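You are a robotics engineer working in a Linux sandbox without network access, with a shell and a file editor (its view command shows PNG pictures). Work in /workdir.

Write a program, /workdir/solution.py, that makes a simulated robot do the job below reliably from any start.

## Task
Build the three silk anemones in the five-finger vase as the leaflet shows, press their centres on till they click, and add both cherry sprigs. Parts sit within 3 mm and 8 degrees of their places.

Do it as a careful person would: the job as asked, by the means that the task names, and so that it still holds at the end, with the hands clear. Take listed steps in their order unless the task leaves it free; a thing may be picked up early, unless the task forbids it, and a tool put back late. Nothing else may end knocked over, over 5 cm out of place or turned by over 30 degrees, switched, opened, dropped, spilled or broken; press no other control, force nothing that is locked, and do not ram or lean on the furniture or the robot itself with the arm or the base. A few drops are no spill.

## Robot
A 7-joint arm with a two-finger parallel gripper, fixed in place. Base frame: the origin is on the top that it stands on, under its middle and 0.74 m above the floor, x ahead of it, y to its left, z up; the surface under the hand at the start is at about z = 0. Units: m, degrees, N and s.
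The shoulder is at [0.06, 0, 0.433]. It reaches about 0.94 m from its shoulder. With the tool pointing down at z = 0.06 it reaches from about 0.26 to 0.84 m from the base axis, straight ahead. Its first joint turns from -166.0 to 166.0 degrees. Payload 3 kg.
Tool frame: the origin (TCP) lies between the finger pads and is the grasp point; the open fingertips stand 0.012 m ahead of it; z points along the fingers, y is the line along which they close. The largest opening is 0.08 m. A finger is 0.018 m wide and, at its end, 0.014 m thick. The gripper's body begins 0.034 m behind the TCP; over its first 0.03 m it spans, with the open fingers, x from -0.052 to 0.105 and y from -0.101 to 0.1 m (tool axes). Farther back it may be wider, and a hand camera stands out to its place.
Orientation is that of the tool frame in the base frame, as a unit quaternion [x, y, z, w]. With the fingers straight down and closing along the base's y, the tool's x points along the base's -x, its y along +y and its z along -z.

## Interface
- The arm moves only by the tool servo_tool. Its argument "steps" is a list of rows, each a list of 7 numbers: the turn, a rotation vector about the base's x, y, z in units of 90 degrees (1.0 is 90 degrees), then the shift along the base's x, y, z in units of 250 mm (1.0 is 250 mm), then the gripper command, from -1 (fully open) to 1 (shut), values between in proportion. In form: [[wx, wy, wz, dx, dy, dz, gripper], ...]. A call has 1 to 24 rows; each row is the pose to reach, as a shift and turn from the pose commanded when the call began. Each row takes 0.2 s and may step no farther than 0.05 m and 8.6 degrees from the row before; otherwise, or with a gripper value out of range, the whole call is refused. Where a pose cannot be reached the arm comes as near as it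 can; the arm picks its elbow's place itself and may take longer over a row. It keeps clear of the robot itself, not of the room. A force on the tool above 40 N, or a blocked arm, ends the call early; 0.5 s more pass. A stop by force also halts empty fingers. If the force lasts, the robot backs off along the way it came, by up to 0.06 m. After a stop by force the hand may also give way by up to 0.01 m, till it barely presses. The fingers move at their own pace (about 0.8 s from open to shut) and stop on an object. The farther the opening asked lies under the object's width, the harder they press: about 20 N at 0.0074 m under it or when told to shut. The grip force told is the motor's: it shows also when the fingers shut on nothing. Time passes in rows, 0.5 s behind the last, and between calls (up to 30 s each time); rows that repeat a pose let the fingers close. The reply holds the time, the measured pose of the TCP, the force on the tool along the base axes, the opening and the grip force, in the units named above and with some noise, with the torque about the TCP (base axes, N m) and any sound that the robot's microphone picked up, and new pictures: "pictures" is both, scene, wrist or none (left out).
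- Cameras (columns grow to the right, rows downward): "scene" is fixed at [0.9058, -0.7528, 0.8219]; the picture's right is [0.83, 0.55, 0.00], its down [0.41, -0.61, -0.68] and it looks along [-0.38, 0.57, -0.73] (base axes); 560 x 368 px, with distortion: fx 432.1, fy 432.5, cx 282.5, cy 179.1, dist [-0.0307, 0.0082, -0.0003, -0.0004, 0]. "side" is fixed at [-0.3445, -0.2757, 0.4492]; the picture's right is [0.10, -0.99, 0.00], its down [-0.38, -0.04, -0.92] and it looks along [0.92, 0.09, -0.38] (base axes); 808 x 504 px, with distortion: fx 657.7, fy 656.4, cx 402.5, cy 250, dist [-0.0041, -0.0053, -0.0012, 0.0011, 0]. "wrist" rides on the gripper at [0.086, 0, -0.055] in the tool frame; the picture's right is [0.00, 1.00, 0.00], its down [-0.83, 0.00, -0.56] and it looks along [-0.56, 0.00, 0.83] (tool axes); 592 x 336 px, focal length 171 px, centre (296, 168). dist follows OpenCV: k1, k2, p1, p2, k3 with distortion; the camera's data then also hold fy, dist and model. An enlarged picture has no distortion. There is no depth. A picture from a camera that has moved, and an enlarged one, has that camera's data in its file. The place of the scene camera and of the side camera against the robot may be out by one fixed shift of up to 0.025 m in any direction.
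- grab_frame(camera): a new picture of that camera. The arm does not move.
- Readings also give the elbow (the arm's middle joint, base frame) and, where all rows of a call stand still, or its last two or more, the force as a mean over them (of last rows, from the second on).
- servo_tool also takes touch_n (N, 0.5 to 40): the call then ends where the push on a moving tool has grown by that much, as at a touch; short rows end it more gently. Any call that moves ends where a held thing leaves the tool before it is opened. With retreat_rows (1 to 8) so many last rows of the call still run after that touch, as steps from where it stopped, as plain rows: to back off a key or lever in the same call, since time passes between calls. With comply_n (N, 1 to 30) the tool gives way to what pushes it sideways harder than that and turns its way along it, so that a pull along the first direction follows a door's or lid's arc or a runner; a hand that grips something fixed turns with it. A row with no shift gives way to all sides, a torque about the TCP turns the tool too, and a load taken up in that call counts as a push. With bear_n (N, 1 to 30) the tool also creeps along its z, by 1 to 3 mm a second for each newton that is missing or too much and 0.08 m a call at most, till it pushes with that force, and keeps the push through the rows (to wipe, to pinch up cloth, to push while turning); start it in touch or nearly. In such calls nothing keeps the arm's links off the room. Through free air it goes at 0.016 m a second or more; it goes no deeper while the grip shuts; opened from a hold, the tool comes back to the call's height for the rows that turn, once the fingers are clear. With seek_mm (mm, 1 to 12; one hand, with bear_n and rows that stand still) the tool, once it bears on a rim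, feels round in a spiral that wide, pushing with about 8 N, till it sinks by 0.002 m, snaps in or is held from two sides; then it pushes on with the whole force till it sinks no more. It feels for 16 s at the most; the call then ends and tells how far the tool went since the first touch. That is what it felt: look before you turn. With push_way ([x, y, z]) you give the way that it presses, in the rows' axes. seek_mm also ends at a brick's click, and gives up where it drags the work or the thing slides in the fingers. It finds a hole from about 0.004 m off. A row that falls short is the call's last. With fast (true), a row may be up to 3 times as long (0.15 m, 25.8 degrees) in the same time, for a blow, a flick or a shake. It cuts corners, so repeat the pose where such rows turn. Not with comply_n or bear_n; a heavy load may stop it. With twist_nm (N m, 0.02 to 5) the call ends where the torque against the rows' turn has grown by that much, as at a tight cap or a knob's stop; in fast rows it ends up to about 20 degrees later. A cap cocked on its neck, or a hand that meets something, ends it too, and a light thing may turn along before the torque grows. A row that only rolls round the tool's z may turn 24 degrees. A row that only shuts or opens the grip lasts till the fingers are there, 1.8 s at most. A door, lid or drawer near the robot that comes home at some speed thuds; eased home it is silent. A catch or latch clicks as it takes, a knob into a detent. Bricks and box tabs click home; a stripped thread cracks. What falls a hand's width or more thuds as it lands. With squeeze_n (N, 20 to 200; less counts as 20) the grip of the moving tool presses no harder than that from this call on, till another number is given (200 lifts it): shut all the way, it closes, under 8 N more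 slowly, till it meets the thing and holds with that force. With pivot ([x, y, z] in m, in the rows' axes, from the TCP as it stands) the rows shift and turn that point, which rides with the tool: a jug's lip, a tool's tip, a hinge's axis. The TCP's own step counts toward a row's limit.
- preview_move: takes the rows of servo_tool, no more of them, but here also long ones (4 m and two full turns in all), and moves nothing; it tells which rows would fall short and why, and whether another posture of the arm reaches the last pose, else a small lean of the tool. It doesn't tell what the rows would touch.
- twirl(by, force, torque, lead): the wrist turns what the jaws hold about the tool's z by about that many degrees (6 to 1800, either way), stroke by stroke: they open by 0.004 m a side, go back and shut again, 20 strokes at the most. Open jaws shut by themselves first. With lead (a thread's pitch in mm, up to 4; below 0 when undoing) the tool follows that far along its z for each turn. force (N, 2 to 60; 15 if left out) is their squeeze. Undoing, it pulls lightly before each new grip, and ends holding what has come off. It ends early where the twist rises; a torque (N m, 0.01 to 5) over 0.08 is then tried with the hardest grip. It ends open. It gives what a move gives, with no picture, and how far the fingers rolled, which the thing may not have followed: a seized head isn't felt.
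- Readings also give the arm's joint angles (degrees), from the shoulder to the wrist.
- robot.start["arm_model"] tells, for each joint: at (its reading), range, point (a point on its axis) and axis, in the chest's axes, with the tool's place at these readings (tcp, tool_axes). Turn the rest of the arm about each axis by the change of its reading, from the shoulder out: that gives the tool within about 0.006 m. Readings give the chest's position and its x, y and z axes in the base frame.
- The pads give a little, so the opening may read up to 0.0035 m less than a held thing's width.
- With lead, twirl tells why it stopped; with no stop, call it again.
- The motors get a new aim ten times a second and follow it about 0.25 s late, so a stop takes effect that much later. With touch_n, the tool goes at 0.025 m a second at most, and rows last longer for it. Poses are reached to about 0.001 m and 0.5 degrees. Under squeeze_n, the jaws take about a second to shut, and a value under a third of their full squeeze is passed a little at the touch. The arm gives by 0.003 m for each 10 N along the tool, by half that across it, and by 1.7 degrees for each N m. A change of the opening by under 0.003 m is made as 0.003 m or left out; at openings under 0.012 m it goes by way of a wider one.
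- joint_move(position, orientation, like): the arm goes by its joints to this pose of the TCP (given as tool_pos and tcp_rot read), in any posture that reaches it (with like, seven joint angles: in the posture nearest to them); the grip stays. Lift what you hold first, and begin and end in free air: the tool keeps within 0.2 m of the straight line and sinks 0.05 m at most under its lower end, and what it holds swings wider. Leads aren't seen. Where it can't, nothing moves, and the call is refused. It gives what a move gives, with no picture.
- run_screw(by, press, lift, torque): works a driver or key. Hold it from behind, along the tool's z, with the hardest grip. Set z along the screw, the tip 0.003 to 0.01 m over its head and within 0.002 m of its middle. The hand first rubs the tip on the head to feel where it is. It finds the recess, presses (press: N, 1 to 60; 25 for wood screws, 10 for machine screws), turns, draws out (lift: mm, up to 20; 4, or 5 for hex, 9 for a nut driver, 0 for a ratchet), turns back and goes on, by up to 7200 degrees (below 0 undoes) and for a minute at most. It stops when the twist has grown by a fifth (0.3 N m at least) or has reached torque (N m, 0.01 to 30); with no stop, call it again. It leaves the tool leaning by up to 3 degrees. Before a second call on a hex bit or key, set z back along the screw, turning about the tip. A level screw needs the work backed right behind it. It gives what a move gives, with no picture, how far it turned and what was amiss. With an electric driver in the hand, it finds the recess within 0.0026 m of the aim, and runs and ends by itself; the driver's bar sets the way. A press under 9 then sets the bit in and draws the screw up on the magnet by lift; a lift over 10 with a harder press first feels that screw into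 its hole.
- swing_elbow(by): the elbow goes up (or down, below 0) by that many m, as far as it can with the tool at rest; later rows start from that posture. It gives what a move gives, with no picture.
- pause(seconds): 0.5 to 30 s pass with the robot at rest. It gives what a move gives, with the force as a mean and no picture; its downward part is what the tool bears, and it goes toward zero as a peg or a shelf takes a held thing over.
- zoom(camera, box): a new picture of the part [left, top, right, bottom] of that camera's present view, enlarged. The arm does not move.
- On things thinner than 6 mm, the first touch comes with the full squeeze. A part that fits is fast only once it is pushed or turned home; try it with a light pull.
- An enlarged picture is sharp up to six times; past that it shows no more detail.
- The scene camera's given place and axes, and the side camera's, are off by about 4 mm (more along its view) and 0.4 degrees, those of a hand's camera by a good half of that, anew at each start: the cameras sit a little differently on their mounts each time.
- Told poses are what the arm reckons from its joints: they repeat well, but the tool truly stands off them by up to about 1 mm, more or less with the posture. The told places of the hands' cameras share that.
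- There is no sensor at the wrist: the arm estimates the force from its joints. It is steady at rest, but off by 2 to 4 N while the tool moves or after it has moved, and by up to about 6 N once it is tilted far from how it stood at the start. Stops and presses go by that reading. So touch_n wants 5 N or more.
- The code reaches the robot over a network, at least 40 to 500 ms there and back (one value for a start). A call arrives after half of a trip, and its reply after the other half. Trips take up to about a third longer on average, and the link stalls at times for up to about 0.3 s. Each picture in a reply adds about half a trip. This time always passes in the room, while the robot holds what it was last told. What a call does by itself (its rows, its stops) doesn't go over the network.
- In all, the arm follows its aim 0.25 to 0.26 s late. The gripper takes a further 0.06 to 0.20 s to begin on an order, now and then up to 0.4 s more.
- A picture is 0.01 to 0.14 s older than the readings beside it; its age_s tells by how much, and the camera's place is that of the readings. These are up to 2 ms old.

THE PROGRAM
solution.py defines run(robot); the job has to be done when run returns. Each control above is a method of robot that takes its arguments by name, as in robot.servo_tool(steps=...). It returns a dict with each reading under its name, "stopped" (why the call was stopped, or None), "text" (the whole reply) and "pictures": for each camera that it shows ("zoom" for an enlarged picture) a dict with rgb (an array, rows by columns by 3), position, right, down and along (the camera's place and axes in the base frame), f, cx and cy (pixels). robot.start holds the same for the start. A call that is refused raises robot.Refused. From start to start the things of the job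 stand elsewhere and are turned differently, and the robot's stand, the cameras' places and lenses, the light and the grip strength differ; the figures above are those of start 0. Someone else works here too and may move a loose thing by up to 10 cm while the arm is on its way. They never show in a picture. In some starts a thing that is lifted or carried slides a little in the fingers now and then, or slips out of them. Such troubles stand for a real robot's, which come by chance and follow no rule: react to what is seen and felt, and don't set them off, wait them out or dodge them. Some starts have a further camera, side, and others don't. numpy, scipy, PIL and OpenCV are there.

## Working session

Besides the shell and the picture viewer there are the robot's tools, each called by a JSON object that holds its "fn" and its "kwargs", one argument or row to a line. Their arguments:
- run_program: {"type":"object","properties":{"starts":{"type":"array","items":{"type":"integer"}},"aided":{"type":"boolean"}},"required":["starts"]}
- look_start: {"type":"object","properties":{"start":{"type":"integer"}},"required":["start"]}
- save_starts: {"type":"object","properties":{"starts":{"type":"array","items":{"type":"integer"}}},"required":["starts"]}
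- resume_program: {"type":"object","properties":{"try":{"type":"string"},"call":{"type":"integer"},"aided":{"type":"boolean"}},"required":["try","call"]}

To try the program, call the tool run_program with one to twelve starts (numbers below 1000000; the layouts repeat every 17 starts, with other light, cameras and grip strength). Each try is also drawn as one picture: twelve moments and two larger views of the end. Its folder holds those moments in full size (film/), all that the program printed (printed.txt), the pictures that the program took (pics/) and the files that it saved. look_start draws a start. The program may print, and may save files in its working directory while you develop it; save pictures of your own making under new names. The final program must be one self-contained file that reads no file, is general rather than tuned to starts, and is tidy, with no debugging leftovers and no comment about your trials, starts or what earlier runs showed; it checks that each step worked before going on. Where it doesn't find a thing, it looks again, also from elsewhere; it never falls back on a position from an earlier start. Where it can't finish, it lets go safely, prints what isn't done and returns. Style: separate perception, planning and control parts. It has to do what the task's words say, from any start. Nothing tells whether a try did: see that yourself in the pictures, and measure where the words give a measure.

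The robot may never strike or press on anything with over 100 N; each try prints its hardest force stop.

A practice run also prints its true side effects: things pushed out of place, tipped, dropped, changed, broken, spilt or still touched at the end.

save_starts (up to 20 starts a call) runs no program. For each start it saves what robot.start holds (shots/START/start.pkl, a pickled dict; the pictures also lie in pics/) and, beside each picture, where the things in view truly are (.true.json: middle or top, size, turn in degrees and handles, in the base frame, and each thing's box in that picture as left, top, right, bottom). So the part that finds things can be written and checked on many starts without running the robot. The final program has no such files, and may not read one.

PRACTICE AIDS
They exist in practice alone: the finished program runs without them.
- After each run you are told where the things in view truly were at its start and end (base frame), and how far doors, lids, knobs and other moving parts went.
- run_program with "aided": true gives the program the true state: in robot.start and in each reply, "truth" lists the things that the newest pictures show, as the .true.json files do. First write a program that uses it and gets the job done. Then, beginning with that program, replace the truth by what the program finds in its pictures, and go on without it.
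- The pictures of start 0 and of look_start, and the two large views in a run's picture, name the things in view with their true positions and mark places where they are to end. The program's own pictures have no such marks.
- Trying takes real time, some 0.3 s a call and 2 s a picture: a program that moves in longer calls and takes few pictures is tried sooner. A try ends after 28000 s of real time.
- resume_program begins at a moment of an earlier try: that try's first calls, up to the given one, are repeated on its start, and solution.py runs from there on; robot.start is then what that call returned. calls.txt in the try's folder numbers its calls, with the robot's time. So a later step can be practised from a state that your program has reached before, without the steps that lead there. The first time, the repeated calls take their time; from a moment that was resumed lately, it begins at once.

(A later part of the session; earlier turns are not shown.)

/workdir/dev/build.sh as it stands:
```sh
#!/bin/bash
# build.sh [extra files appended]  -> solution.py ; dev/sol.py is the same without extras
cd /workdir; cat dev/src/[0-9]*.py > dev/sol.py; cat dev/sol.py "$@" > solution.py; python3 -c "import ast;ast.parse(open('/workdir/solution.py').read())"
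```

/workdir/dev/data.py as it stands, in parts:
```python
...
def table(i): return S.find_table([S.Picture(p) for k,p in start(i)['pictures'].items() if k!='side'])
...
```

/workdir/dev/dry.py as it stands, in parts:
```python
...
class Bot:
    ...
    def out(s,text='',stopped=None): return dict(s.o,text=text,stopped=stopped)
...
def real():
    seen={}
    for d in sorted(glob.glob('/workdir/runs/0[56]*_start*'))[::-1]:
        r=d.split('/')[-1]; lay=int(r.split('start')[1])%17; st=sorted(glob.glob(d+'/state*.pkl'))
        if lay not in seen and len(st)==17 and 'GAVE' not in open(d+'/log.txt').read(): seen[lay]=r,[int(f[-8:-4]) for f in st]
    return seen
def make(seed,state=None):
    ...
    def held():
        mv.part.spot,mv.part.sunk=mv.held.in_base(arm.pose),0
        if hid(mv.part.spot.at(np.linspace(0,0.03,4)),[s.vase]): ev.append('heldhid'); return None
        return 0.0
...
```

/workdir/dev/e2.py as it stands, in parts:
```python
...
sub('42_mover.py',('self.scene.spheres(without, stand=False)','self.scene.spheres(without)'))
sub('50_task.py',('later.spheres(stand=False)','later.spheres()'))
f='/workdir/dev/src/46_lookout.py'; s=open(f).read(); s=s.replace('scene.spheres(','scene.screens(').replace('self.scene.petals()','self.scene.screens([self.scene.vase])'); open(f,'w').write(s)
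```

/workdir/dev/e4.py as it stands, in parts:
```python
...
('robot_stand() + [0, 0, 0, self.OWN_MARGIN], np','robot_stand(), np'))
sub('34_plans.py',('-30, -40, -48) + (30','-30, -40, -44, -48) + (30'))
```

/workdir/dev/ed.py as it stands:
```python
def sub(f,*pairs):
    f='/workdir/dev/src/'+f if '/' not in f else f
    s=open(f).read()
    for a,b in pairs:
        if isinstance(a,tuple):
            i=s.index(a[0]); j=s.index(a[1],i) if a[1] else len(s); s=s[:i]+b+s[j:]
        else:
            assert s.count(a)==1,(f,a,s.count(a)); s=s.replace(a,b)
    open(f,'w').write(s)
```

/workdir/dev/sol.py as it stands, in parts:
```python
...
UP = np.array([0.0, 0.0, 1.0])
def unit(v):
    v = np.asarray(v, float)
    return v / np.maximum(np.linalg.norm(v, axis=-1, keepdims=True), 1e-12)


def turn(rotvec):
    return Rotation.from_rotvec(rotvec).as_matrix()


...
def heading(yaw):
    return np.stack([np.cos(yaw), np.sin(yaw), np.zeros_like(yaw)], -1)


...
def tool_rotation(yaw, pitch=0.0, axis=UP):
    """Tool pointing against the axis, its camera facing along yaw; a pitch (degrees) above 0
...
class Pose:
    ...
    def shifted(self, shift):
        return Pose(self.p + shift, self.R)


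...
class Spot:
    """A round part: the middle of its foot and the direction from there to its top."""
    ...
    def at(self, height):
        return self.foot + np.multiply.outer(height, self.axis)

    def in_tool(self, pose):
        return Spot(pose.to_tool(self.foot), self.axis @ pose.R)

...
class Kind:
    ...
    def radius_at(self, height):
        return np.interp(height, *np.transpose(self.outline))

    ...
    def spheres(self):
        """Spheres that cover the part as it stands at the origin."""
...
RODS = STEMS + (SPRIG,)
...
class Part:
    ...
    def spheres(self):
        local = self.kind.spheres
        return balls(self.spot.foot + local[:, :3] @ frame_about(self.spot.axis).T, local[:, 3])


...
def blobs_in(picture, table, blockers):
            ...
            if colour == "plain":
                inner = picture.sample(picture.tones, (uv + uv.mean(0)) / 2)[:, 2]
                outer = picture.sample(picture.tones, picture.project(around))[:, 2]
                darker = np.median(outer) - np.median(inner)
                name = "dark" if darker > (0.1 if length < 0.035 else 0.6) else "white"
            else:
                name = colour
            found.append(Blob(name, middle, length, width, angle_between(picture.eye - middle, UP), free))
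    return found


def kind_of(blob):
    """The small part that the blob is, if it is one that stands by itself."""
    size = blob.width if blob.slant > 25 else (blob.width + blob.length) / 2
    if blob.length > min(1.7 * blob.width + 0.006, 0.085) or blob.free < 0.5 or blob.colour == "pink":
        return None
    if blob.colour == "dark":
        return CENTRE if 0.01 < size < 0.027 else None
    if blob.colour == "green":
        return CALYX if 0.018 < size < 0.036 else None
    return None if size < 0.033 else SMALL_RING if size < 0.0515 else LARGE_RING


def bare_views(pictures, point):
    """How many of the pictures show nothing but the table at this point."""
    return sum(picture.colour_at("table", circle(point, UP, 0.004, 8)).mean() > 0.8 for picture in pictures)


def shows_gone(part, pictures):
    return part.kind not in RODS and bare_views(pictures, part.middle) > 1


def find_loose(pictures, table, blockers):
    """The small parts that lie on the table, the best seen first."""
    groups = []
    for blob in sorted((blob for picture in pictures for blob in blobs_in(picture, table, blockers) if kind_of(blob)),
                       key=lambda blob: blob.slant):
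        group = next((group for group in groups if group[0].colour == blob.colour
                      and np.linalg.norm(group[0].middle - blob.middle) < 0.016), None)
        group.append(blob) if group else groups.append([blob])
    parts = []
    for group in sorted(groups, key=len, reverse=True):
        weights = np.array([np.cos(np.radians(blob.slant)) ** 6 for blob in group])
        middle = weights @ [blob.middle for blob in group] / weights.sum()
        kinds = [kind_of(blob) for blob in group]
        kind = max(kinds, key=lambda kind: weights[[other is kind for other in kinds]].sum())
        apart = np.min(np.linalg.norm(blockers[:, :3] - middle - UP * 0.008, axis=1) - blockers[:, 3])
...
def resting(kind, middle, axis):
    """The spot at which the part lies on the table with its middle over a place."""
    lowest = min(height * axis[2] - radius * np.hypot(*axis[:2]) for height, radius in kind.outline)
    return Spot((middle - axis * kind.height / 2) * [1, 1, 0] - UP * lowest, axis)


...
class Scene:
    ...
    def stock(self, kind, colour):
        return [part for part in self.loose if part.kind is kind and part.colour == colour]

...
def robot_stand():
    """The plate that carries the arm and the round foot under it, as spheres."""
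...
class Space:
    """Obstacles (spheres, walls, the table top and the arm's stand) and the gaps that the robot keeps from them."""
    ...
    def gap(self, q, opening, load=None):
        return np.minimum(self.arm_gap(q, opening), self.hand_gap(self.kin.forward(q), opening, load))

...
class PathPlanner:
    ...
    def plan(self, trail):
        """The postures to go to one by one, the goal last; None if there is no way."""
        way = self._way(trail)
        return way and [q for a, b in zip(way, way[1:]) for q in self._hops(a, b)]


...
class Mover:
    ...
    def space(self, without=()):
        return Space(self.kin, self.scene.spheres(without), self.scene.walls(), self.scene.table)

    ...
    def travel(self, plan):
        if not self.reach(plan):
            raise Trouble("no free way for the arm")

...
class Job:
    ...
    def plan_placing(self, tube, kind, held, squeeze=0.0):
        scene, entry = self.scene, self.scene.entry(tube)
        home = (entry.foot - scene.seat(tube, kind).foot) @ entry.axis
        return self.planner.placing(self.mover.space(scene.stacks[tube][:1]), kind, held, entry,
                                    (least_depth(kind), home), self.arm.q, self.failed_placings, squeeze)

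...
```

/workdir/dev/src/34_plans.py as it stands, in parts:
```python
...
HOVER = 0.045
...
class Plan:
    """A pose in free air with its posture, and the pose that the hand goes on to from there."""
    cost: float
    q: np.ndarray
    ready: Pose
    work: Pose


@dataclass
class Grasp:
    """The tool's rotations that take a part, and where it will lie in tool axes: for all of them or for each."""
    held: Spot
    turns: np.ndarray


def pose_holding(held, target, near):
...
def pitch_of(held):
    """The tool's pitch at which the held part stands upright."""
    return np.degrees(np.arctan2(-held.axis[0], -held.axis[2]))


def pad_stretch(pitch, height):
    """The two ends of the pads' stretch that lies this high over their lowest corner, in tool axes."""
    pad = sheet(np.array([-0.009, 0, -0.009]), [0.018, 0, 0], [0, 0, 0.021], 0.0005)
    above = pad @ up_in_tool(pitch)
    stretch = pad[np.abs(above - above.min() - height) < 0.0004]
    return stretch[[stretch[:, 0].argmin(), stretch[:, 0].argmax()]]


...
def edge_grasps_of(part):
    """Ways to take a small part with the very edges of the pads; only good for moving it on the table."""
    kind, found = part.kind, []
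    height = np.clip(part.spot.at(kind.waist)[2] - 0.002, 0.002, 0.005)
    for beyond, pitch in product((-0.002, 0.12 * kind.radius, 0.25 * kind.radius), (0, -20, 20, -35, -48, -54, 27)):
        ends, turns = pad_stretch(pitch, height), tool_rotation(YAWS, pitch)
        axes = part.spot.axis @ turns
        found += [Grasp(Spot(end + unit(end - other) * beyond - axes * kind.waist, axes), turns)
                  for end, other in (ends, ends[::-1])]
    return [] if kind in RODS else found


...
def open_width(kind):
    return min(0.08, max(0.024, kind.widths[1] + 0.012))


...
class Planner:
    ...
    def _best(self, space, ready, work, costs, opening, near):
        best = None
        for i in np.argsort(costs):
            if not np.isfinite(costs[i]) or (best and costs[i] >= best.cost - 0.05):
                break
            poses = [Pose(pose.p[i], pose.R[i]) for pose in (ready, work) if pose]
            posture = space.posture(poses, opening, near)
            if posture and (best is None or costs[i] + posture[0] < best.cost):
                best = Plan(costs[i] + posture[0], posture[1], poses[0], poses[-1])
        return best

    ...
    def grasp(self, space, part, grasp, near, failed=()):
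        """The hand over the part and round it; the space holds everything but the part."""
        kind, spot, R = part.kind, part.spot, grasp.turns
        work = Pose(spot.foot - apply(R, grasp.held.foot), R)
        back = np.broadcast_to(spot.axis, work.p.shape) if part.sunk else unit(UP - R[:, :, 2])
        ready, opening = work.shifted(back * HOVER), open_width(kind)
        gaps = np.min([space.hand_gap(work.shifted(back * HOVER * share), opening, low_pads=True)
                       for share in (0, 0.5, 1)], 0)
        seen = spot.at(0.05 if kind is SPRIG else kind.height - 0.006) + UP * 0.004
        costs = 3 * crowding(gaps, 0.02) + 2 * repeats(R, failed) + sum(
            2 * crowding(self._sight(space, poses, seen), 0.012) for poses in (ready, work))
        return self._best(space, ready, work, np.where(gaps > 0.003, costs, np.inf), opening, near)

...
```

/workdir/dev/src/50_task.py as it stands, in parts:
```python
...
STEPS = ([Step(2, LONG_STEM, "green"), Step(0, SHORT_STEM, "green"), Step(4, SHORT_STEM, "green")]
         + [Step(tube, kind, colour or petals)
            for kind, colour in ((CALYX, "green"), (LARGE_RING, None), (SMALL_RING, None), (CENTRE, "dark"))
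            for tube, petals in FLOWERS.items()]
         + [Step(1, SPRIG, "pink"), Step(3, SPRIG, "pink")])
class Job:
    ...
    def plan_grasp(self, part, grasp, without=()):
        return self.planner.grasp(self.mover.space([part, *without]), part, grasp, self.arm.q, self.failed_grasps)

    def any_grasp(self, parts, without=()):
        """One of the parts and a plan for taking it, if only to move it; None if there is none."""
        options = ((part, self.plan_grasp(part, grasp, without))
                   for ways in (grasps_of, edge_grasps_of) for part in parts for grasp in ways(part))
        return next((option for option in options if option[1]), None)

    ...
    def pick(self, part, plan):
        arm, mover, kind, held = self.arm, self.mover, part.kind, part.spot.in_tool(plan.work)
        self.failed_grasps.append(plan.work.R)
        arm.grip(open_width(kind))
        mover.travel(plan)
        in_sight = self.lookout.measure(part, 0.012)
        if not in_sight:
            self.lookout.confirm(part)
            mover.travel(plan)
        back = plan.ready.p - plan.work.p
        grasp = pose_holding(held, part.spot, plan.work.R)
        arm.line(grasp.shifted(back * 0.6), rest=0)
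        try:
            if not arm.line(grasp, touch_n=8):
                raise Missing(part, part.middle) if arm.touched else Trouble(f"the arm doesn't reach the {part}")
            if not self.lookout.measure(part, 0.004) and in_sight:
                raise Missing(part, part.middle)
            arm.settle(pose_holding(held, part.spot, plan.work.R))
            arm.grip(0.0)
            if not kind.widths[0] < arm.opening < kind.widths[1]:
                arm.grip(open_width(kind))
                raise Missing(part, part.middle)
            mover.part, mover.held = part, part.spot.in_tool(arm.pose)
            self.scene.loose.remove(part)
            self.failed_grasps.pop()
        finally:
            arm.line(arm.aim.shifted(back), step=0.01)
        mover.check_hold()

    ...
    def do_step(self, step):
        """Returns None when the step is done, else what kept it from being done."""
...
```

```bash
cd /workdir/dev; sed -n 215,300p src/30_kinematics.py; sed -n 1,113p src/10_geometry.py | grep -n "^def \|^class \|    def " ; cat src/40_control.py | sed -n 30,144p
```

```text
        for at in range(0, len(gap), 32):
            some = slice(at, at + 32)
            near = self._near(corners[some], 0.06)
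            if len(near):
                local = (near[:, :3] - poses.p[some, None]) @ poses.R[some]
                gaps = box_gaps(bounds, local) - near[:, 3]
                close = gaps < 0.05
                exact = np.minimum(box_gaps(boxes, local[close]), load.gaps(local[close]) if load else np.inf)
                gaps[close] = exact - np.broadcast_to(near[:, 3], close.shape)[close]
                gap[some] = np.minimum(gap[some], gaps.min(1))
        return np.minimum(gap, 0.05)

    def arm_gap(self, q, opening=0.08):
        """Least gap of the links from the room, and of the hand and forearm from the trunk."""
        kin = self.kin
        centres, radii = kin.spheres(q), kin.SPHERES[:, 4]
        trunk, moving = centres[:, kin.TRUNK], centres[:, kin.TRUNK.stop:]
        sizes = radii[kin.TRUNK.stop:] + self.ARM_MARGIN
        gap = (moving[..., 2] - sizes).min(1)
        for point, normal in self.walls:
            gap = np.minimum(gap, ((moving - point) @ normal - sizes).min(1))
        near = self._near(moving, 0.13)
        if len(near):
            apart = (cdist(moving.reshape(-1, 3), near[:, :3]) - near[:, 3]).min(1)
            gap = np.minimum(gap, (apart.reshape(len(q), -1) - sizes).min(1))
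        apart = np.linalg.norm(centres[:, kin.FOREARM, None] - trunk[:, None], axis=-1)
        gap = np.minimum(gap, (apart - radii[kin.FOREARM, None] - radii[kin.TRUNK]).min((1, 2)) - self.OWN_MARGIN)
        tool = kin.forward(q)
        own = box_gaps(hand_boxes(opening), (trunk - tool.p[:, None]) @ tool.R) - radii[kin.TRUNK]
        return np.minimum(np.minimum(gap, own.min(1) - 0.8 * self.OWN_MARGIN), 0.05)

    def gap(self, q, opening, load=None):
        return np.minimum(self.arm_gap(q, opening), self.hand_gap(self.kin.forward(q), opening, load))

    def sight_gap(self, eyes, target):
        """How far the line from each eye to its target, or to the one target, passes from the obstacles."""
        near = self._near(np.vstack([eyes, target]), 0.04)
        if not len(near):
            return np.full(len(eyes), 0.05)
        way, rel = eyes - target, near[:, None, :3] - target
        share = np.clip(np.sum(rel * way, -1) / np.sum(way * way, 1), 0, 1)
        return (np.linalg.norm(rel - share[..., None] * way, axis=-1) - near[:, 3:]).min(0)

    def hazard(self, points):
        """How likely a part that drops from each point is to go over the table's edge, or on or against a thing."""
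        scatter = 0.025 + 0.2 * np.maximum(points[..., 2], 0)
        apart = cKDTree(self.spheres[:, :2]).query(points[..., :2])[0]
        return np.exp(-np.maximum(self.table.room(points), 0) / scatter) + 0.25 * np.exp(-apart / scatter)

    def posture(self, poses, opening, near, need=0.003):
        """The best posture at the first pose from which the arm can follow the others: (cost, q)."""
        kin = self.kin
        q = kin.inverse(poses[0])
        if not len(q):
            return None
        cost = kin.strain(q) + 0.03 * np.sum((q - near) ** 2, 1)
        best = np.argsort(cost)[:24]
        q, cost = q[best], cost[best]
        gap = self.arm_gap(q, opening)
        for pose in poses[1:]:
            later = kin.inverse(pose)
            if not len(later):
                return None
            apart = np.abs(q[:, None] - later)
            apart[..., [0, 2]] *= np.clip(np.abs(q[:, None, 1:2]) * 2, 0.3, 1)
            apart = apart.max(2)
            travel = apart.min(1)
            # Where the joints have far to go, the arm may as well swing its elbow the other way.
            likely = apart <= np.maximum(np.minimum(2.5 * travel - 0.3, 0.8), travel)[:, None]
            gaps = np.full(len(later), np.inf)
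            gaps[likely.any(0)] = self.arm_gap(later[likely.any(0)], opening)
            gap = np.minimum(gap, np.where(likely, gaps, np.inf).min(1))
            cost = (cost + 0.5 * kin.strain(later[apart.argmin(1)])
                    + np.where(travel < 0.45, (np.maximum(travel - 0.22, 0) / 0.1) ** 2, np.inf))
        cost = np.where(gap >= need, cost + np.maximum(0, 1 - gap / 0.025) ** 2, np.inf)
        return (cost.min(), q[cost.argmin()]) if np.isfinite(cost.min()) else None


class PathPlanner:
    """A short way through joint space between two postures that keeps a margin from things."""

    LEVERS = np.array([0.7, 0.7, 0.4, 0.5, 0.3, 0.35, 0.12])   # the most that a radian moves the hand

    def __init__(self, space, opening, load, start, goal, margin):
        self.space, self.kin, self.opening, self.load, self.margin = space, space.kin, opening, load, margin
        self.ends, self.limits = np.array([start, goal]), (self.kin.limits + [0.05, -0.05]).T
9:def unit(v):
14:def turn(rotvec):
18:def rotvec_of(matrix):
22:def angle_between(a, b):
27:def heading(yaw):
31:def frame_about(axis):
39:def circle(centre, axis, radius, count=48):
44:def segment(a, b, spacing):
49:def sheet(corner, edge_a, edge_b, spacing):
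55:def tool_rotation(yaw, pitch=0.0, axis=UP):
66:class Pose:
71:    def to_base(self, points):
74:    def to_tool(self, points):
77:    def shifted(self, shift):
82:class Spot:
87:    def at(self, height):
90:    def in_tool(self, pose):
93:    def in_base(self, pose):
98:class Grid:
104:    def points(self, height=0.0):
108:    def place(self, column_row):
112:    def index(self, points):
    FINEST = 5500.0      # pixels for a metre; finer pictures show more than the known shapes hold

    def __init__(self, robot):
        self.robot = robot
        self.clicked = self.touched = False
        self._read(robot.start)
        self.aim = self.pose
        self.asked = min(self.opening, self.FULL_OPENING)
        self.camera_error, self.cast = np.zeros(6), None
        self.lens = Picture(robot.start["pictures"]["wrist"])
        self.mount = Pose(self.pose.to_tool(self.lens.eye), self.pose.R.T @ self.lens.R)

    def _read(self, reply):
        self.pose = Pose(np.array(reply["tool_pos"], float), Rotation.from_quat(reply["tcp_rot"]).as_matrix())
        self.q = np.radians(reply["joint angles"])
        self.opening = reply["grip_width"]
        self.force = np.array(reply["contact_force"], float)
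        self.slipped = "left the tool" in reply["text"]
        self.clicked |= "snap" in reply["text"]

    def _servo(self, rows, end, **options):
        """Send the rows; True if all of them ran."""
        before = self.pose, self.q
        reply = self.robot.servo_tool(steps=[[float(x) for x in row] for row in rows], **options)
        self._read(reply)
        if "arm was blocked" in reply["text"]:
            self.joint_move(*before)
            raise Trouble("the arm is blocked")
        self.touched = bool(reply["stopped"]) and not self.slipped
        cut_short = bool(reply["stopped"]) or "out of reach" in reply["text"]
        give = 0.003 + 0.0004 * np.linalg.norm(self.force)
        if cut_short or np.linalg.norm(self.pose.p - end.p) > give:
            self.aim = self.pose
            return False
        self.aim = end
        return True

    def _rows(self, target, step):
        shift, spin = target.p - self.aim.p, rotvec_of(target.R @ self.aim.R.T)
        count = max(1, int(np.ceil(max(np.linalg.norm(shift) / step, np.degrees(np.linalg.norm(spin)) / 6))))
        grip = float(np.clip(1 - 2 * self.asked / self.FULL_OPENING, -1, 1))
        shares = np.arange(1, count + 1) / count
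        return [[*(spin * s / (np.pi / 2)), *(shift * s / 0.25), grip] for s in shares], shift, spin

    def line(self, target, step=0.02, rest=1, **options):
        """Straight move; False if a touch, a force or the arm's reach ended it early."""
        while True:
            rows, shift, spin = self._rows(target, step)
            if len(rows) + rest <= 24:
                return self._servo(rows + rows[-1:] * rest, target, **options)
            share = min(20, len(rows) - 1) / len(rows)
            end = Pose(self.aim.p + shift * share, turn(spin * share) @ self.aim.R)
            if not self._servo(rows[:min(20, len(rows) - 1)], end, **options):
                return False

    def settle(self, target, within=0.0003, tries=3):
        """Go to the target and take out what the joints' friction leaves over."""
        if not self.line(target):
            return False
        for _ in range(tries):
            miss = target.p - self.pose.p
            if np.linalg.norm(miss) < within * 1.5:
                break
            if not self.line(self.aim.shifted(miss * 0.8)):
                return False
        return True

    def grip(self, opening, **options):
        self.asked = opening
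        self.line(self.aim, rest=2, **options)

    def ease_open(self, opening):
        """Open in small steps, so that what was held doesn't follow a finger."""
        widths = np.linspace(self.opening, opening, max(2, int((opening - self.opening) / 0.004) + 1))[1:]
        self.asked = opening
        self._servo([[0] * 6 + [1 - 2 * width / self.FULL_OPENING] for width in (*widths, opening)], self.aim)

    def joint_move(self, pose, q):
        """Whether the arm arrived; None if it refused to go."""
        try:
            reply = self.robot.joint_move(position=[float(x) for x in pose.p],
                                          orientation=[float(x) for x in Rotation.from_matrix(pose.R).as_quat()],
                                          like=[float(x) for x in np.degrees(q)])
        except self.robot.Refused:
            return None
        self._read(reply)
        arrived = not reply["stopped"] and np.linalg.norm(self.pose.p - pose.p) < 0.004
        self.aim = pose if arrived else self.pose
        return arrived

    def _pixels(self, points):
        self.lens.told = Pose(self.pose.to_base(self.mount.p), self.pose.R @ self.mount.R)
        return np.clip(self.lens.correct(self.camera_error).project(points), 0, self.lens.size)

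    def _zoom(self, middle, factor):
        half = self.lens.size / factor / 2
        middle = np.clip(middle, half, self.lens.size - half)
        reply = self.robot.zoom(camera="wrist", box=[float(x) for x in (*(middle - half), *(middle + half))])
        return Picture(reply["pictures"]["zoom"], self.camera_error, self.pose, self.opening, self.cast)

    def look(self, points):
        """A picture of the hand's camera, enlarged so far as these points stay in it."""
        uv = self._pixels(points)
        factor = (self.lens.size / np.maximum(np.ptp(uv, axis=0), 1)).min()
        factor = min(factor, self.FINEST / self.lens.scale(np.mean(points, 0)))
        return self._zoom((uv.min(0) + uv.max(0)) / 2, np.clip(factor, 1.05, 6.0))

    def look_ahead(self, target):
        """All that the hand's camera sees short of the fingers, round the target."""
        return self._zoom([self._pixels(target)[0], 0.0], 1.56)

    def look_from_afar(self):
        """Pictures of the cameras that are fixed in the room."""
        names = [name for name in self.robot.start["pictures"] if name != "wrist"]
        return [Picture(self.robot.grab_frame(camera=name)["pictures"][name]) for name in names]
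```

```bash
cd /workdir/dev; export OMP_NUM_THREADS=1 OPENBLAS_NUM_THREADS=1; python3 - <<'E'
from ed import sub
sub('34_plans.py',
('''    ready: Pose
    work: Pose

''','''    ready: Pose
    work: Pose
    opening: float

'''),
('''    held: Spot
    turns: np.ndarray
''','''    held: Spot
    turns: np.ndarray
    opening: float = 0.0     # where it takes more than is usual for the part
'''),
('''    """Ways to take a small part with the very edges of the pads; only good for moving it on the table."""''',
 '''    """Ways to take a small part with the very edges of the pads."""'''),
('''    return [] if kind in RODS else found
''','''    return found


def skewed_grasps_of(rod, spheres):
    """Ways to take a lying rod anywhere along it; also askew, where the shutting jaws have room to swing it round."""
    kind, spot, found, own = rod.kind, rod.spot, [], rod.spheres()[::3]
    yaws = np.arctan2(spot.axis[1], spot.axis[0]) + np.array([0, np.pi])

    def room(grip, angle):
        points = grip + (own[:, :3] - grip) @ turn(UP * angle).T
        return (cdist(points, spheres[:, :3]) - spheres[:, 3] - own[:, 3:]).min()
    need = min(room(spot.foot, 0.0), 0.004) - 0.001
    for skew, along in product(np.radians([0, 20, -20, 40, -40, 60, -60]),
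                               (*np.linspace(kind.waist, 0.01, 5), kind.height - 0.01)):
        grip, radius = spot.at(along), kind.radius_at(along + np.linspace(-0.03, 0.03, 13)).max()
        opening = 2 * (radius / np.cos(skew) + 0.012 * abs(np.tan(skew))) + 0.012
        if opening < 0.08 and all(room(grip, skew * share) > need for share in (0.33, 0.66, 1)):
            for pitch in (0, -20, 20, -35, -48):
                middle = pad_stretch(pitch, np.clip(grip[2] - 0.001, 0.002, 0.009)).mean(0)
                turns = tool_rotation(yaws + skew, pitch)
                found.append(Grasp(Spot(middle - spot.axis @ turns * along, spot.axis @ turns), turns, opening))
    return found


def makeshift_grasps_of(part, spheres):
    """Ways to take a part that are only good for moving it on the table."""
    if part.kind not in RODS:
        return edge_grasps_of(part)
    return skewed_grasps_of(part, spheres) if part.spot.axis[2] <= 0.5 else []


def once_gripped(kind, held):
    """Where the part lies in tool axes after the jaws have shut on it."""
    if kind not in RODS or abs(held.axis[1]) < 0.2:
        return held
    along, axis = -held.foot[1] / held.axis[1], unit(held.axis * [1, 0, 1])
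    return Spot(held.at(along) - axis * along, axis)
'''),
('posture[1], poses[0], poses[-1])','posture[1], poses[0], poses[-1], opening)'),
('ready, opening = work.shifted(back * HOVER), open_width(kind)','ready, opening = work.shifted(back * HOVER), max(open_width(kind), grasp.opening)'),
)
sub('50_task.py',
('''        options = ((part, self.plan_grasp(part, grasp, without))
                   for ways in (grasps_of, edge_grasps_of) for part in parts for grasp in ways(part))
''','''        grasps = chain(((part, grasp) for part in parts for grasp in grasps_of(part)),
                       ((part, grasp) for part in parts
                        for grasp in makeshift_grasps_of(part, self.mover.space([part, *without]).spheres)))
        options = ((part, self.plan_grasp(part, grasp, without)) for part, grasp in grasps)
'''),
('''        arm.grip(open_width(kind))
        mover.travel(plan)''','''        arm.grip(plan.opening)
        mover.travel(plan)'''),
('''                arm.grip(open_width(kind))
                raise Missing''','''                arm.grip(plan.opening)
                raise Missing'''),
('mover.part, mover.held = part, part.spot.in_tool(arm.pose)','mover.part, mover.held = part, once_gripped(kind, part.spot.in_tool(arm.pose))'),
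)
E
./build.sh dev/dbg.py
cat > lysp.py <<'E'
from dry import *
import os
if os.environ.get('FAST'): S.find_way=lambda sp,o,l,a,b,t:[b]
R=real()
for seed in ([int(x) for x in sys.argv[1].split(',') if x] if ',' in sys.argv[1] else range(int(sys.argv[1]),int(sys.argv[1])+int(sys.argv[2]))):
    r=np.random.default_rng(seed); lay=seed%17; k=int(os.environ.get('K',16)); j,b,_=make(0,(R[lay][0],R[lay][1][k])); s=j.scene; t0=time.process_time(); st=S.STEPS[k]
    part=s.stock(st.kind,st.colour)[0]; obs=np.vstack([s.spheres([part]),S.robot_stand()]); obs=obs[obs[:,2]-obs[:,3]<0.02]; part.sunk=0; a=part.middle*[1,1,0]
    while True:
        p=a+r.random()*(s.vase.middle-a)+r.normal(0,0.05,3)*[1,1,0]; part.spot=S.resting(st.kind,p,S.heading(r.uniform(0,6.28)))
        if gap(part.spheres(),obs)>0.0 and s.table.room(p)>0.05: break
    if os.environ.get('V'):
        pk=j.pick
        def pick(part,plan):
            h=part.spot.in_tool(plan.work); print('  pick',part.middle,part.spot.axis,'pitch',round(S.pitch_of(h)),h.foot*1e3,h.axis,round(plan.cost,1)); return pk(part,plan)
        j.pick=pick
    res=j.do_step(st); print(seed,'lay',lay,k,p[:2].round(2),'ok' if res is None else 'FAIL '+str(res)[:20],' '.join(b.ev)[:110],'%.0fs'%(time.process_time()-t0),flush=True)
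E
(FAST=1 timeout 560 python3 lysp.py 0 20 > a.txt & FAST=1 timeout 560 python3 lysp.py 20 20 > b.txt; wait); cat a.txt b.txt
```

```text
0 lay 0 16 [ 0.33 -0.11] FAIL it can't be taken so |sp3 moved:sp moved:sp moved:sp moved:sp moved:sp moved:sp moved:sp moved:sp moved:sp moved:sp moved:sp moved: 13s
1 lay 1 16 [ 0.61 -0.2 ] FAIL it is out of the han  2s
2 lay 2 16 [ 0.48 -0.36] ok  1s
3 lay 3 16 [ 0.15 -0.14] FAIL it is out of the han  3s
4 lay 4 16 [0.3  0.09] FAIL it can't be taken so |sp3 moved:sp moved:sp moved:sp moved:sp moved:sp moved:sp moved:sp moved:sp moved:sp moved:sp moved:sp moved: 14s
5 lay 5 16 [0.44 0.33] ok |sp3 moved:sp 2s
6 lay 6 16 [ 0.22 -0.15] ok |sp3 moved:sp moved:sp moved:sp moved:sp 5s
7 lay 7 16 [ 0.36 -0.14] FAIL it is out of the han  3s
8 lay 8 16 [ 0.27 -0.05] FAIL it can't be taken so |sp3 moved:sp moved:sp moved:sp moved:sp moved:sp moved:sp moved:sp moved:sp moved:sp moved:sp moved:sp moved: 11s
9 lay 9 16 [ 0.32 -0.26] FAIL it is out of the han  2s
10 lay 10 16 [ 0.48 -0.41] ok |sp3 moved:sp heldhid heldhid 2s
11 lay 11 16 [ 0.26 -0.36] ok |sp3 moved:sp moved:sp moved:sp 4s
12 lay 12 16 [ 0.27 -0.1 ] FAIL it can't be taken so |sp3 moved:sp moved:sp moved:sp moved:sp moved:sp moved:sp moved:sp moved:sp moved:sp moved:sp moved:sp moved: 12s
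13 lay 13 16 [ 0.18 -0.14] FAIL it can't be taken so |sp3 moved:sp moved:sp moved:sp moved:sp moved:sp moved:sp moved:sp moved:sp moved:sp moved:sp moved:sp moved: 12s
14 lay 14 16 [ 0.31 -0.1 ] FAIL it can't be taken so |sp3 moved:sp moved:sp moved:sp moved:sp moved:sp moved:sp moved:sp moved:sp moved:sp moved:sp moved:sp moved: 12s
15 lay 15 16 [ 0.36 -0.2 ] ok |sp3 heldhid heldhid 1s
16 lay 16 16 [0.41 0.25] FAIL it is out of the han  2s
17 lay 0 16 [ 0.14 -0.16] FAIL it isn't to be seen |sp3 blind !the sprig isn't where it sho 1s
18 lay 1 16 [ 0.59 -0.06] FAIL it can't be taken so |sp3 moved:sp moved:sp moved:sp moved:sp moved:sp moved:sp moved:sp moved:sp moved:sp moved:sp moved:sp moved: 11s
19 lay 2 16 [ 0.33 -0.22] FAIL it is out of the han  2s
20 lay 3 16 [ 0.31 -0.11] FAIL it is out of the han  2s
21 lay 4 16 [ 0.4  -0.06] ok  1s
22 lay 5 16 [0.46 0.25] ok  1s
23 lay 6 16 [ 0.29 -0.27] FAIL it is out of the han  2s
24 lay 7 16 [ 0.3  -0.31] FAIL it can't be taken so |sp3 heldhid heldhid heldhid heldhid !no way to put the sprig in p moved:sp moved:sp moved:sp moved:sp moved:s 11s
25 lay 8 16 [0.41 0.  ] ok |sp3 heldhid heldhid 1s
26 lay 9 16 [ 0.39 -0.13] ok  1s
27 lay 10 16 [ 0.43 -0.25] ok |sp3 moved:sp moved:sp moved:sp moved:sp heldhid heldhid 5s
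28 lay 11 16 [ 0.29 -0.14] ok  1s
29 lay 12 16 [0.43 0.14] FAIL it is out of the han  3s
30 lay 13 16 [ 0.28 -0.23] FAIL it is out of the han  2s
31 lay 14 16 [ 0.27 -0.1 ] FAIL it can't be taken so |sp3 moved:sp moved:sp moved:sp moved:sp moved:sp moved:sp moved:sp moved:sp moved:sp moved:sp moved:sp moved: 13s
32 lay 15 16 [ 0.33 -0.19] ok |sp3 heldhid heldhid 1s
33 lay 16 16 [0.37 0.12] ok |sp3 moved:sp moved:sp moved:sp moved:sp moved:sp 7s
34 lay 0 16 [ 0.35 -0.09] FAIL it is out of the han  2s
35 lay 1 16 [ 0.61 -0.02] ok |sp3 moved:sp 2s
36 lay 2 16 [ 0.31 -0.24] FAIL it can't be taken so |sp3 moved:sp moved:sp moved:sp moved:sp moved:sp moved:sp moved:sp moved:sp moved:sp moved:sp moved:sp moved: 11s
37 lay 3 16 [ 0.28 -0.01] FAIL it can't be taken so |sp3 moved:sp moved:sp moved:sp moved:sp moved:sp moved:sp moved:sp moved:sp moved:sp moved:sp moved:sp moved: 13s
38 lay 4 16 [0.37 0.09] FAIL it can't be taken so |sp3 moved:sp moved:sp moved:sp moved:sp moved:sp moved:sp moved:sp moved:sp moved:sp moved:sp moved:sp moved: 13s
39 lay 5 16 [0.43 0.27] ok |sp3 moved:sp 2s
```

```bash
cd /workdir/dev; export OMP_NUM_THREADS=1 OPENBLAS_NUM_THREADS=1; V=1 FAST=1 timeout 560 python3 lysp.py 0,4,6,18 | cut -c1-170 | awk 'NR<=7 || (NR>13 && NR<19) || (NR>26 && NR<40)'; cat sp.py
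```

```text
  pick [ 0.33 -0.11  0.01] [ 0.38 -0.92  0.  ] pitch 70 [ 16.09 -29.66  12.11] [-0.47  0.87 -0.17] 2.5
  pick [ 0.59 -0.19  0.01] [-0.64 -0.77  0.  ] pitch -135 [-78.41   0.   -69.91] [ 0.71 -0.    0.71] 0.9
  pick [ 0.64 -0.22  0.01] [-0.94  0.34  0.  ] pitch -135 [-78.41  -0.   -69.91] [0.71 0.   0.71] 2.4
  pick [ 0.64 -0.22  0.01] [-0.94  0.34  0.  ] pitch -120 [-92.91  -0.   -46.5 ] [0.87 0.   0.5 ] 4.0
  pick [ 0.64 -0.19  0.01] [-0.94  0.34  0.  ] pitch -120 [-92.91   0.   -46.5 ] [ 0.87 -0.    0.5 ] 6.0
  pick [ 0.64 -0.19  0.01] [-0.94  0.34  0.  ] pitch -105 [-103.35    0.    -22.19] [ 0.97 -0.    0.26] 8.0
  pick [ 0.65 -0.19  0.01] [-0.94  0.34  0.  ] pitch -105 [-103.35    0.    -22.19] [ 0.97 -0.    0.26] 10.0
  pick [0.3  0.09 0.01] [-0.78 -0.63  0.  ] pitch -125 [-69.03  -0.   -40.71] [0.82 0.   0.57] 2.1
  pick [ 0.67 -0.07  0.01] [-1.  0.  0.] pitch -135 [-78.41   0.   -69.91] [ 0.71 -0.    0.71] 2.4
  pick [ 0.7  -0.07  0.01] [-1.  0.  0.] pitch -120 [-92.91   0.   -46.5 ] [ 0.87 -0.    0.5 ] 4.0
  pick [ 0.7  -0.08  0.01] [-0.98  0.17  0.  ] pitch -135 [-78.41   0.   -69.91] [ 0.71 -0.    0.71] 6.8
  pick [ 0.7  -0.07  0.01] [-1.  0.  0.] pitch -105 [-103.35    0.    -22.19] [0.97 0.   0.26] 8.1
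  pick [ 0.22 -0.15  0.01] [ 0.59 -0.81  0.  ] pitch -105 [-103.35   -0.    -22.19] [0.97 0.   0.26] 9.4
  pick [ 0.57 -0.22  0.01] [-0.94  0.34  0.  ] pitch -135 [-78.41  -0.   -69.91] [0.71 0.   0.71] 2.4
  pick [ 0.59 -0.22  0.01] [-0.94  0.34  0.  ] pitch -135 [-78.41  -0.   -69.91] [0.71 0.   0.71] 4.4
  pick [ 0.59 -0.22  0.01] [-0.94  0.34  0.  ] pitch 60 [92.41 -0.   60.5 ] [-0.87  0.   -0.5 ] 8.1
  pick [ 0.58 -0.24  0.01] [-0.64  0.77  0.  ] pitch 45 [72.91 -0.   81.41] [-0.71  0.   -0.71] 9.1
6 lay 6 16 [ 0.22 -0.15] ok |sp3 moved:sp moved:sp moved:sp moved:sp 5s
  pick [ 0.59 -0.06  0.01] [-0.14 -0.99  0.  ] pitch -135 [-78.41  -0.   -69.91] [ 0.71 -0.    0.71] 3.1
  pick [ 0.64 -0.02  0.01] [-1.  0.  0.] pitch -135 [-78.41   0.   -69.91] [ 0.71 -0.    0.71] 2.8
  pick [ 0.64 -0.02  0.01] [-1.  0.  0.] pitch -120 [-92.91  -0.   -46.5 ] [0.87 0.   0.5 ] 4.0
  pick [ 0.64 -0.02  0.01] [-1.  0.  0.] pitch -120 [-92.91   0.   -46.5 ] [ 0.87 -0.    0.5 ] 6.0
  pick [ 0.64 -0.02  0.01] [-1.  0.  0.] pitch 75 [103.35   0.    33.19] [-0.97 -0.   -0.26] 3.5
  pick [ 0.64 -0.04  0.01] [-0.94  0.34  0.  ] pitch -135 [-78.41   0.   -69.91] [ 0.71 -0.    0.71] 8.8
  pick [ 0.64 -0.02  0.01] [-1.  0.  0.] pitch 75 [103.35   0.    33.19] [-0.97 -0.   -0.26] 5.2
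from data import *
import sys
np.set_printoptions(precision=2,suppress=True,linewidth=200)
j=job(sys.argv[1],int(sys.argv[2])); tube=int(sys.argv[3]); sc=j.scene
for part in sc.stock(S.SPRIG,'pink'):
    print('sprig',part.spot.foot)
    for g in sorted(S.grasps_of(part),key=lambda g:S.pitch_of(g.held)):
        p=j.plan_grasp(part,g); q=j.plan_placing(tube,S.SPRIG,g.held)
        f=lambda p:'None' if p is None else '%.2f yaw %.0f q %s'%(p.cost,np.degrees(np.arctan2(-p.work.R[1,0],-p.work.R[0,0])),np.degrees(p.q).round())
        print(round(S.pitch_of(g.held)),'| grasp',f(p),'| place',f(q))
```

```bash
cd /workdir/dev; export OMP_NUM_THREADS=1 OPENBLAS_NUM_THREADS=1; cat > t_rod2.py <<'E'
from dry import *
R=real(); j,b,_=make(0,(R[0][0],R[0][1][16])); s=j.scene
sp=S.Space(j.mover.kin,np.zeros((0,4)))
print('head dir rel. outward', list(range(0,360,30)))
for reach in (0.3,0.35,0.4,0.45,0.5,0.55,0.6,0.65,0.7):
    row=[]
    for h in range(0,360,30):
        part=S.Part(S.SPRIG,'pink',S.resting(S.SPRIG,np.array([0.06,0,0])+reach*S.heading(-0.3),S.heading(np.radians(h)-0.3)))
        c=[(round(S.pitch_of(g.held)),j.planner.grasp(sp,part,g,j.arm.q)) for g in S.grasps_of(part) if 30<S.pitch_of(g.held)<53]
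        c=[(p.cost,a) for a,p in c if p]; row.append('%4.1f/%d'%min(c) if c else '   -   ')
    print(reach,' '.join(row))
for lay in sorted(R):
    j,b,_=make(0,(R[lay][0],R[lay][1][16])); out=[]
    for tube in (1,3):
        if tube==1: st=j.scene.stacks[1]; j.scene.stacks[1]=[]
        else: j.scene.stacks[1]=st
        part=S.Part(S.SPRIG,'pink',S.resting(S.SPRIG,np.array([0.5,0,0]),S.heading(0)))
        for g in S.grasps_of(part):
            if 30<S.pitch_of(g.held)<65:
                p=j.plan_placing(tube,S.SPRIG,g.held); out.append('%d:%s'%(round(S.pitch_of(g.held)),p and round(p.cost,1)))
        out.append('|')
    print(lay,*out)
E
timeout 500 python3 t_rod2.py
```

```text
head dir rel. outward [0, 30, 60, 90, 120, 150, 180, 210, 240, 270, 300, 330]
0.3  0.1/52  0.2/52  0.4/52  1.3/52  2.8/52    -       -       -     2.6/52  1.3/52  0.4/52  0.1/52
0.35  0.1/52  0.2/52  0.4/52  1.2/52  2.5/52  5.7/45    -     5.7/52  2.5/52  1.2/52  0.4/52  0.1/52
0.4  0.1/52  0.2/52  0.4/52  1.1/52  3.0/52  5.7/52    -     5.6/52  3.0/52  1.1/52  0.4/52  0.2/52
0.45  0.1/52  0.2/52  0.4/52  1.0/52  3.4/52  5.5/52    -     5.5/52  3.4/52  1.0/52  0.4/52  0.2/52
0.5  0.2/52  0.2/52  0.4/52  0.9/52  2.5/52  5.3/52    -     5.3/52  2.5/52  0.9/52  0.4/52  0.2/52
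0.55  0.2/52  0.2/52  0.4/52  0.8/52  2.6/52  3.5/52 11.0/52  4.3/52  2.6/52  0.8/52  0.4/52  0.2/52
0.6    -       -     0.4/52  0.8/52  2.0/52  1.9/52  9.5/52  2.2/52  1.9/52  0.7/52  0.4/52    -   
0.65    -       -     0.7/52  0.7/52  1.7/52  1.6/52  8.3/52  1.6/52  1.6/52  0.7/52  0.7/52    -   
0.7    -       -       -     0.7/52  1.4/52  2.3/52  1.4/52  2.3/52  1.4/52  0.7/52    -       -   
0 45:4.2 42:4.6 52:5.1 60:None | 45:7.3 42:15.9 52:None 60:None |
1 45:4.8 42:4.6 52:17.4 60:None | 45:10.3 42:10.1 52:None 60:None |
2 45:13.0 42:4.8 52:None 60:None | 45:6.4 42:6.2 52:22.8 60:None |
3 45:4.4 42:13.4 52:15.0 60:None | 45:None 42:None 52:None 60:None |
4 45:5.4 42:5.2 52:19.0 60:None | 45:5.5 42:5.3 52:7.7 60:None |
5 45:5.7 42:14.6 52:None 60:None | 45:17.5 42:7.4 52:None 60:None |
6 45:4.4 42:4.8 52:13.8 60:None | 45:6.4 42:7.2 52:11.5 60:None |
7 45:17.7 42:7.1 52:21.8 60:None | 45:13.5 42:14.3 52:None 60:None |
8 45:8.9 42:9.3 52:None 60:None | 45:5.0 42:5.4 52:None 60:None |
9 45:13.1 42:4.8 52:18.6 60:None | 45:7.8 42:7.4 52:9.0 60:None |
10 45:5.5 42:4.5 52:None 60:None | 45:7.4 42:9.9 52:None 60:None |
11 45:4.4 42:4.2 52:16.3 60:None | 45:16.6 42:11.2 52:None 60:None |
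12 45:13.6 42:14.4 52:None 60:None | 45:None 42:None 52:None 60:None |
13 45:4.7 42:4.9 52:16.8 60:None | 45:6.3 42:17.9 52:None 60:None |
14 45:17.6 42:7.6 52:24.0 60:None | 45:None 42:None 52:None 60:None |
15 45:5.1 42:4.6 52:None 60:None | 45:8.2 42:9.8 52:23.0 60:None |
16 45:11.1 42:7.6 52:None 60:None | 45:4.6 42:4.2 52:18.1 60:None |
```

```bash
cd /workdir/dev; export OMP_NUM_THREADS=1 OPENBLAS_NUM_THREADS=1; grep -h "FALLEN sprig" ../runs/0[3-6]*/log.txt | sort -u | head -12; cat > t_rod3.py <<'E'
from dry import *
R=real()
for lay in sorted(R)[int(sys.argv[1])::2]:
    j,b,_=make(0,(R[lay][0],R[lay][1][16])); out=[]
    for waist in (0.107,0.112):
      for tp,slope,height in ((-45,0,0.008),(-48,3,0.008),(-52,3,0.007),(-54,3,0.005)):
        ax=np.array([np.cos(np.radians(slope)),0,np.sin(np.radians(slope))])
        for side in (0,np.pi):
            Rt=S.tool_rotation([side],tp)[0]; held=S.Spot(S.pad_stretch(tp,height).mean(0)-ax@Rt*waist,ax@Rt)
            if 0<S.pitch_of(held)<60:
                p=j.plan_placing(3,S.SPRIG,held); out.append('%d:%5s'%(round(S.pitch_of(held)),p and round(p.cost,1)))
      out.append('|')
    print('%2d'%lay,*out)
E
(timeout 500 python3 t_rod3.py 0 > a.txt & timeout 500 python3 t_rod3.py 1 > b.txt; wait); cat a.txt b.txt
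```

```text
[1010] FALLEN sprig (array([ 593.56, -216.24,    6.99]), array([ 0.5 , -0.86,  0.01])) 0.86
[1038] FALLEN sprig (array([ 585.5 , -232.35,    7.14]), array([ 0.77, -0.64, -0.  ])) 0.85
[1095] FALLEN sprig (array([ 675.5 , -187.65,    8.11]), array([ 0.51, -0.86, -0.02])) 0.75
[1149] FALLEN sprig (array([ 674.98, -184.68,    8.45]), array([ 0.5 , -0.86, -0.02])) 0.78
[1287] FALLEN sprig None 0.3
[531] FALLEN sprig (array([ 551.61, -262.41,    5.7 ]), array([ 1.  ,  0.02, -0.04])) 0.79
[560] FALLEN sprig (array([ 572.28, -259.77,    6.38]), array([ 1.  ,  0.03, -0.02])) 0.81
[589] FALLEN sprig (array([ 583.17, -238.18,   10.51]), array([ 0.8 , -0.6 ,  0.02])) 0.76
[615] FALLEN sprig (array([ 571.03, -258.26,    4.82]), array([ 1.  ,  0.01, -0.04])) 0.75
[644] FALLEN sprig (array([ 576.15, -255.88,    5.96]), array([ 1.  ,  0.01, -0.03])) 0.77
[671] FALLEN sprig (array([ 574.44, -259.37,    6.55]), array([ 1.  ,  0.01, -0.02])) 0.84
[698] FALLEN sprig (array([ 573.02, -260.26,    6.22]), array([ 1.  ,  0.04, -0.03])) 0.8
 0 45:  7.3 39:  5.8 35:  7.3 33: None | 45:  5.7 39:  5.0 35:  5.2 33:  5.9 |
 2 45: 16.3 39:  7.4 35: 16.0 33: 16.8 | 45:  5.5 39:  5.5 35:  5.7 33:  5.9 |
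 4 45:  9.3 39:  5.4 35: 14.4 33: 15.1 | 45:  4.5 39:  4.9 35:  4.9 33:  4.9 |
 6 45:  6.5 39:  9.6 35: 10.6 33: 16.9 | 45:  5.7 39:  5.6 35:  6.0 33:  6.5 |
 8 45: 15.4 39: 14.6 35: 15.1 33: 14.9 | 45:  4.5 39:  4.1 35:  4.9 33:  5.5 |
10 45:  7.5 39: 17.5 35: 17.4 33: 17.2 | 45:  7.0 39:  6.3 35:  6.1 33:  9.6 |
12 45: None 39: None 35: None 33: None | 45: None 39: None 35: None 33:  5.5 |
14 45: None 39: None 35: None 33: None | 45: None 39:  4.0 35:  3.9 33:  4.0 |
16 45: 13.0 39:  4.2 35: 13.3 33: 13.9 | 45:  3.4 39:  4.0 35:  3.9 33:  3.9 |
 1 45:  8.5 39:  9.4 35:  9.3 33: 15.8 | 45:  9.3 39:  8.8 35:  8.2 33:  8.1 |
 3 45: None 39: None 35: None 33: 16.1 | 45: None 39:  5.4 35:  5.0 33:  5.2 |
 5 45: 10.1 39: 10.5 35: 10.5 33: 16.1 | 45:  7.0 39:  6.2 35:  5.5 33:  5.1 |
 7 45: 13.5 39:  4.8 35: 14.2 33: 14.8 | 45:  4.2 39:  4.7 35:  4.6 33:  4.7 |
 9 45:  8.0 39: 13.2 35: 16.8 33: 17.1 | 45:  7.1 39:  7.7 35:  7.4 33:  7.0 |
11 45: 16.7 39:  8.6 35: 16.2 33: 16.6 | 45:  8.1 39:  7.4 35:  7.4 33:  7.3 |
13 45: None 39: None 35: None 33: None | 45:  6.2 39:  5.9 35:  5.5 33: None |
15 45:  8.3 39: 18.9 35:  7.6 33: 17.9 | 45:  5.6 39:  5.8 35:  5.8 33:  7.4 |
```

```bash
cd /workdir; for f in runs/0[3-6]*/log.txt; do grep -H "check_hold Missing" $f | sed 's/runs\///; s/\/log.txt//; s/!! check_hold Missing the//; s/isn.t where.*//' ; done | awk '{print}' | grep -i "stem\|sprig"; echo; cat runs/0[3-6]*/log.txt | grep -c "check_hold Missing"; ls -d runs/0[3-6]*_start* | wc -l
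```

```text
034_start21:[38]  long stem 
047_start96:[38]  long stem 
056_start113:[99]  short stem 
056_start114:[107]  short stem 
056_start118:[99]  short stem 
056_start119:[108]  short stem 
059_start129:[633]  sprig 

28
116
```

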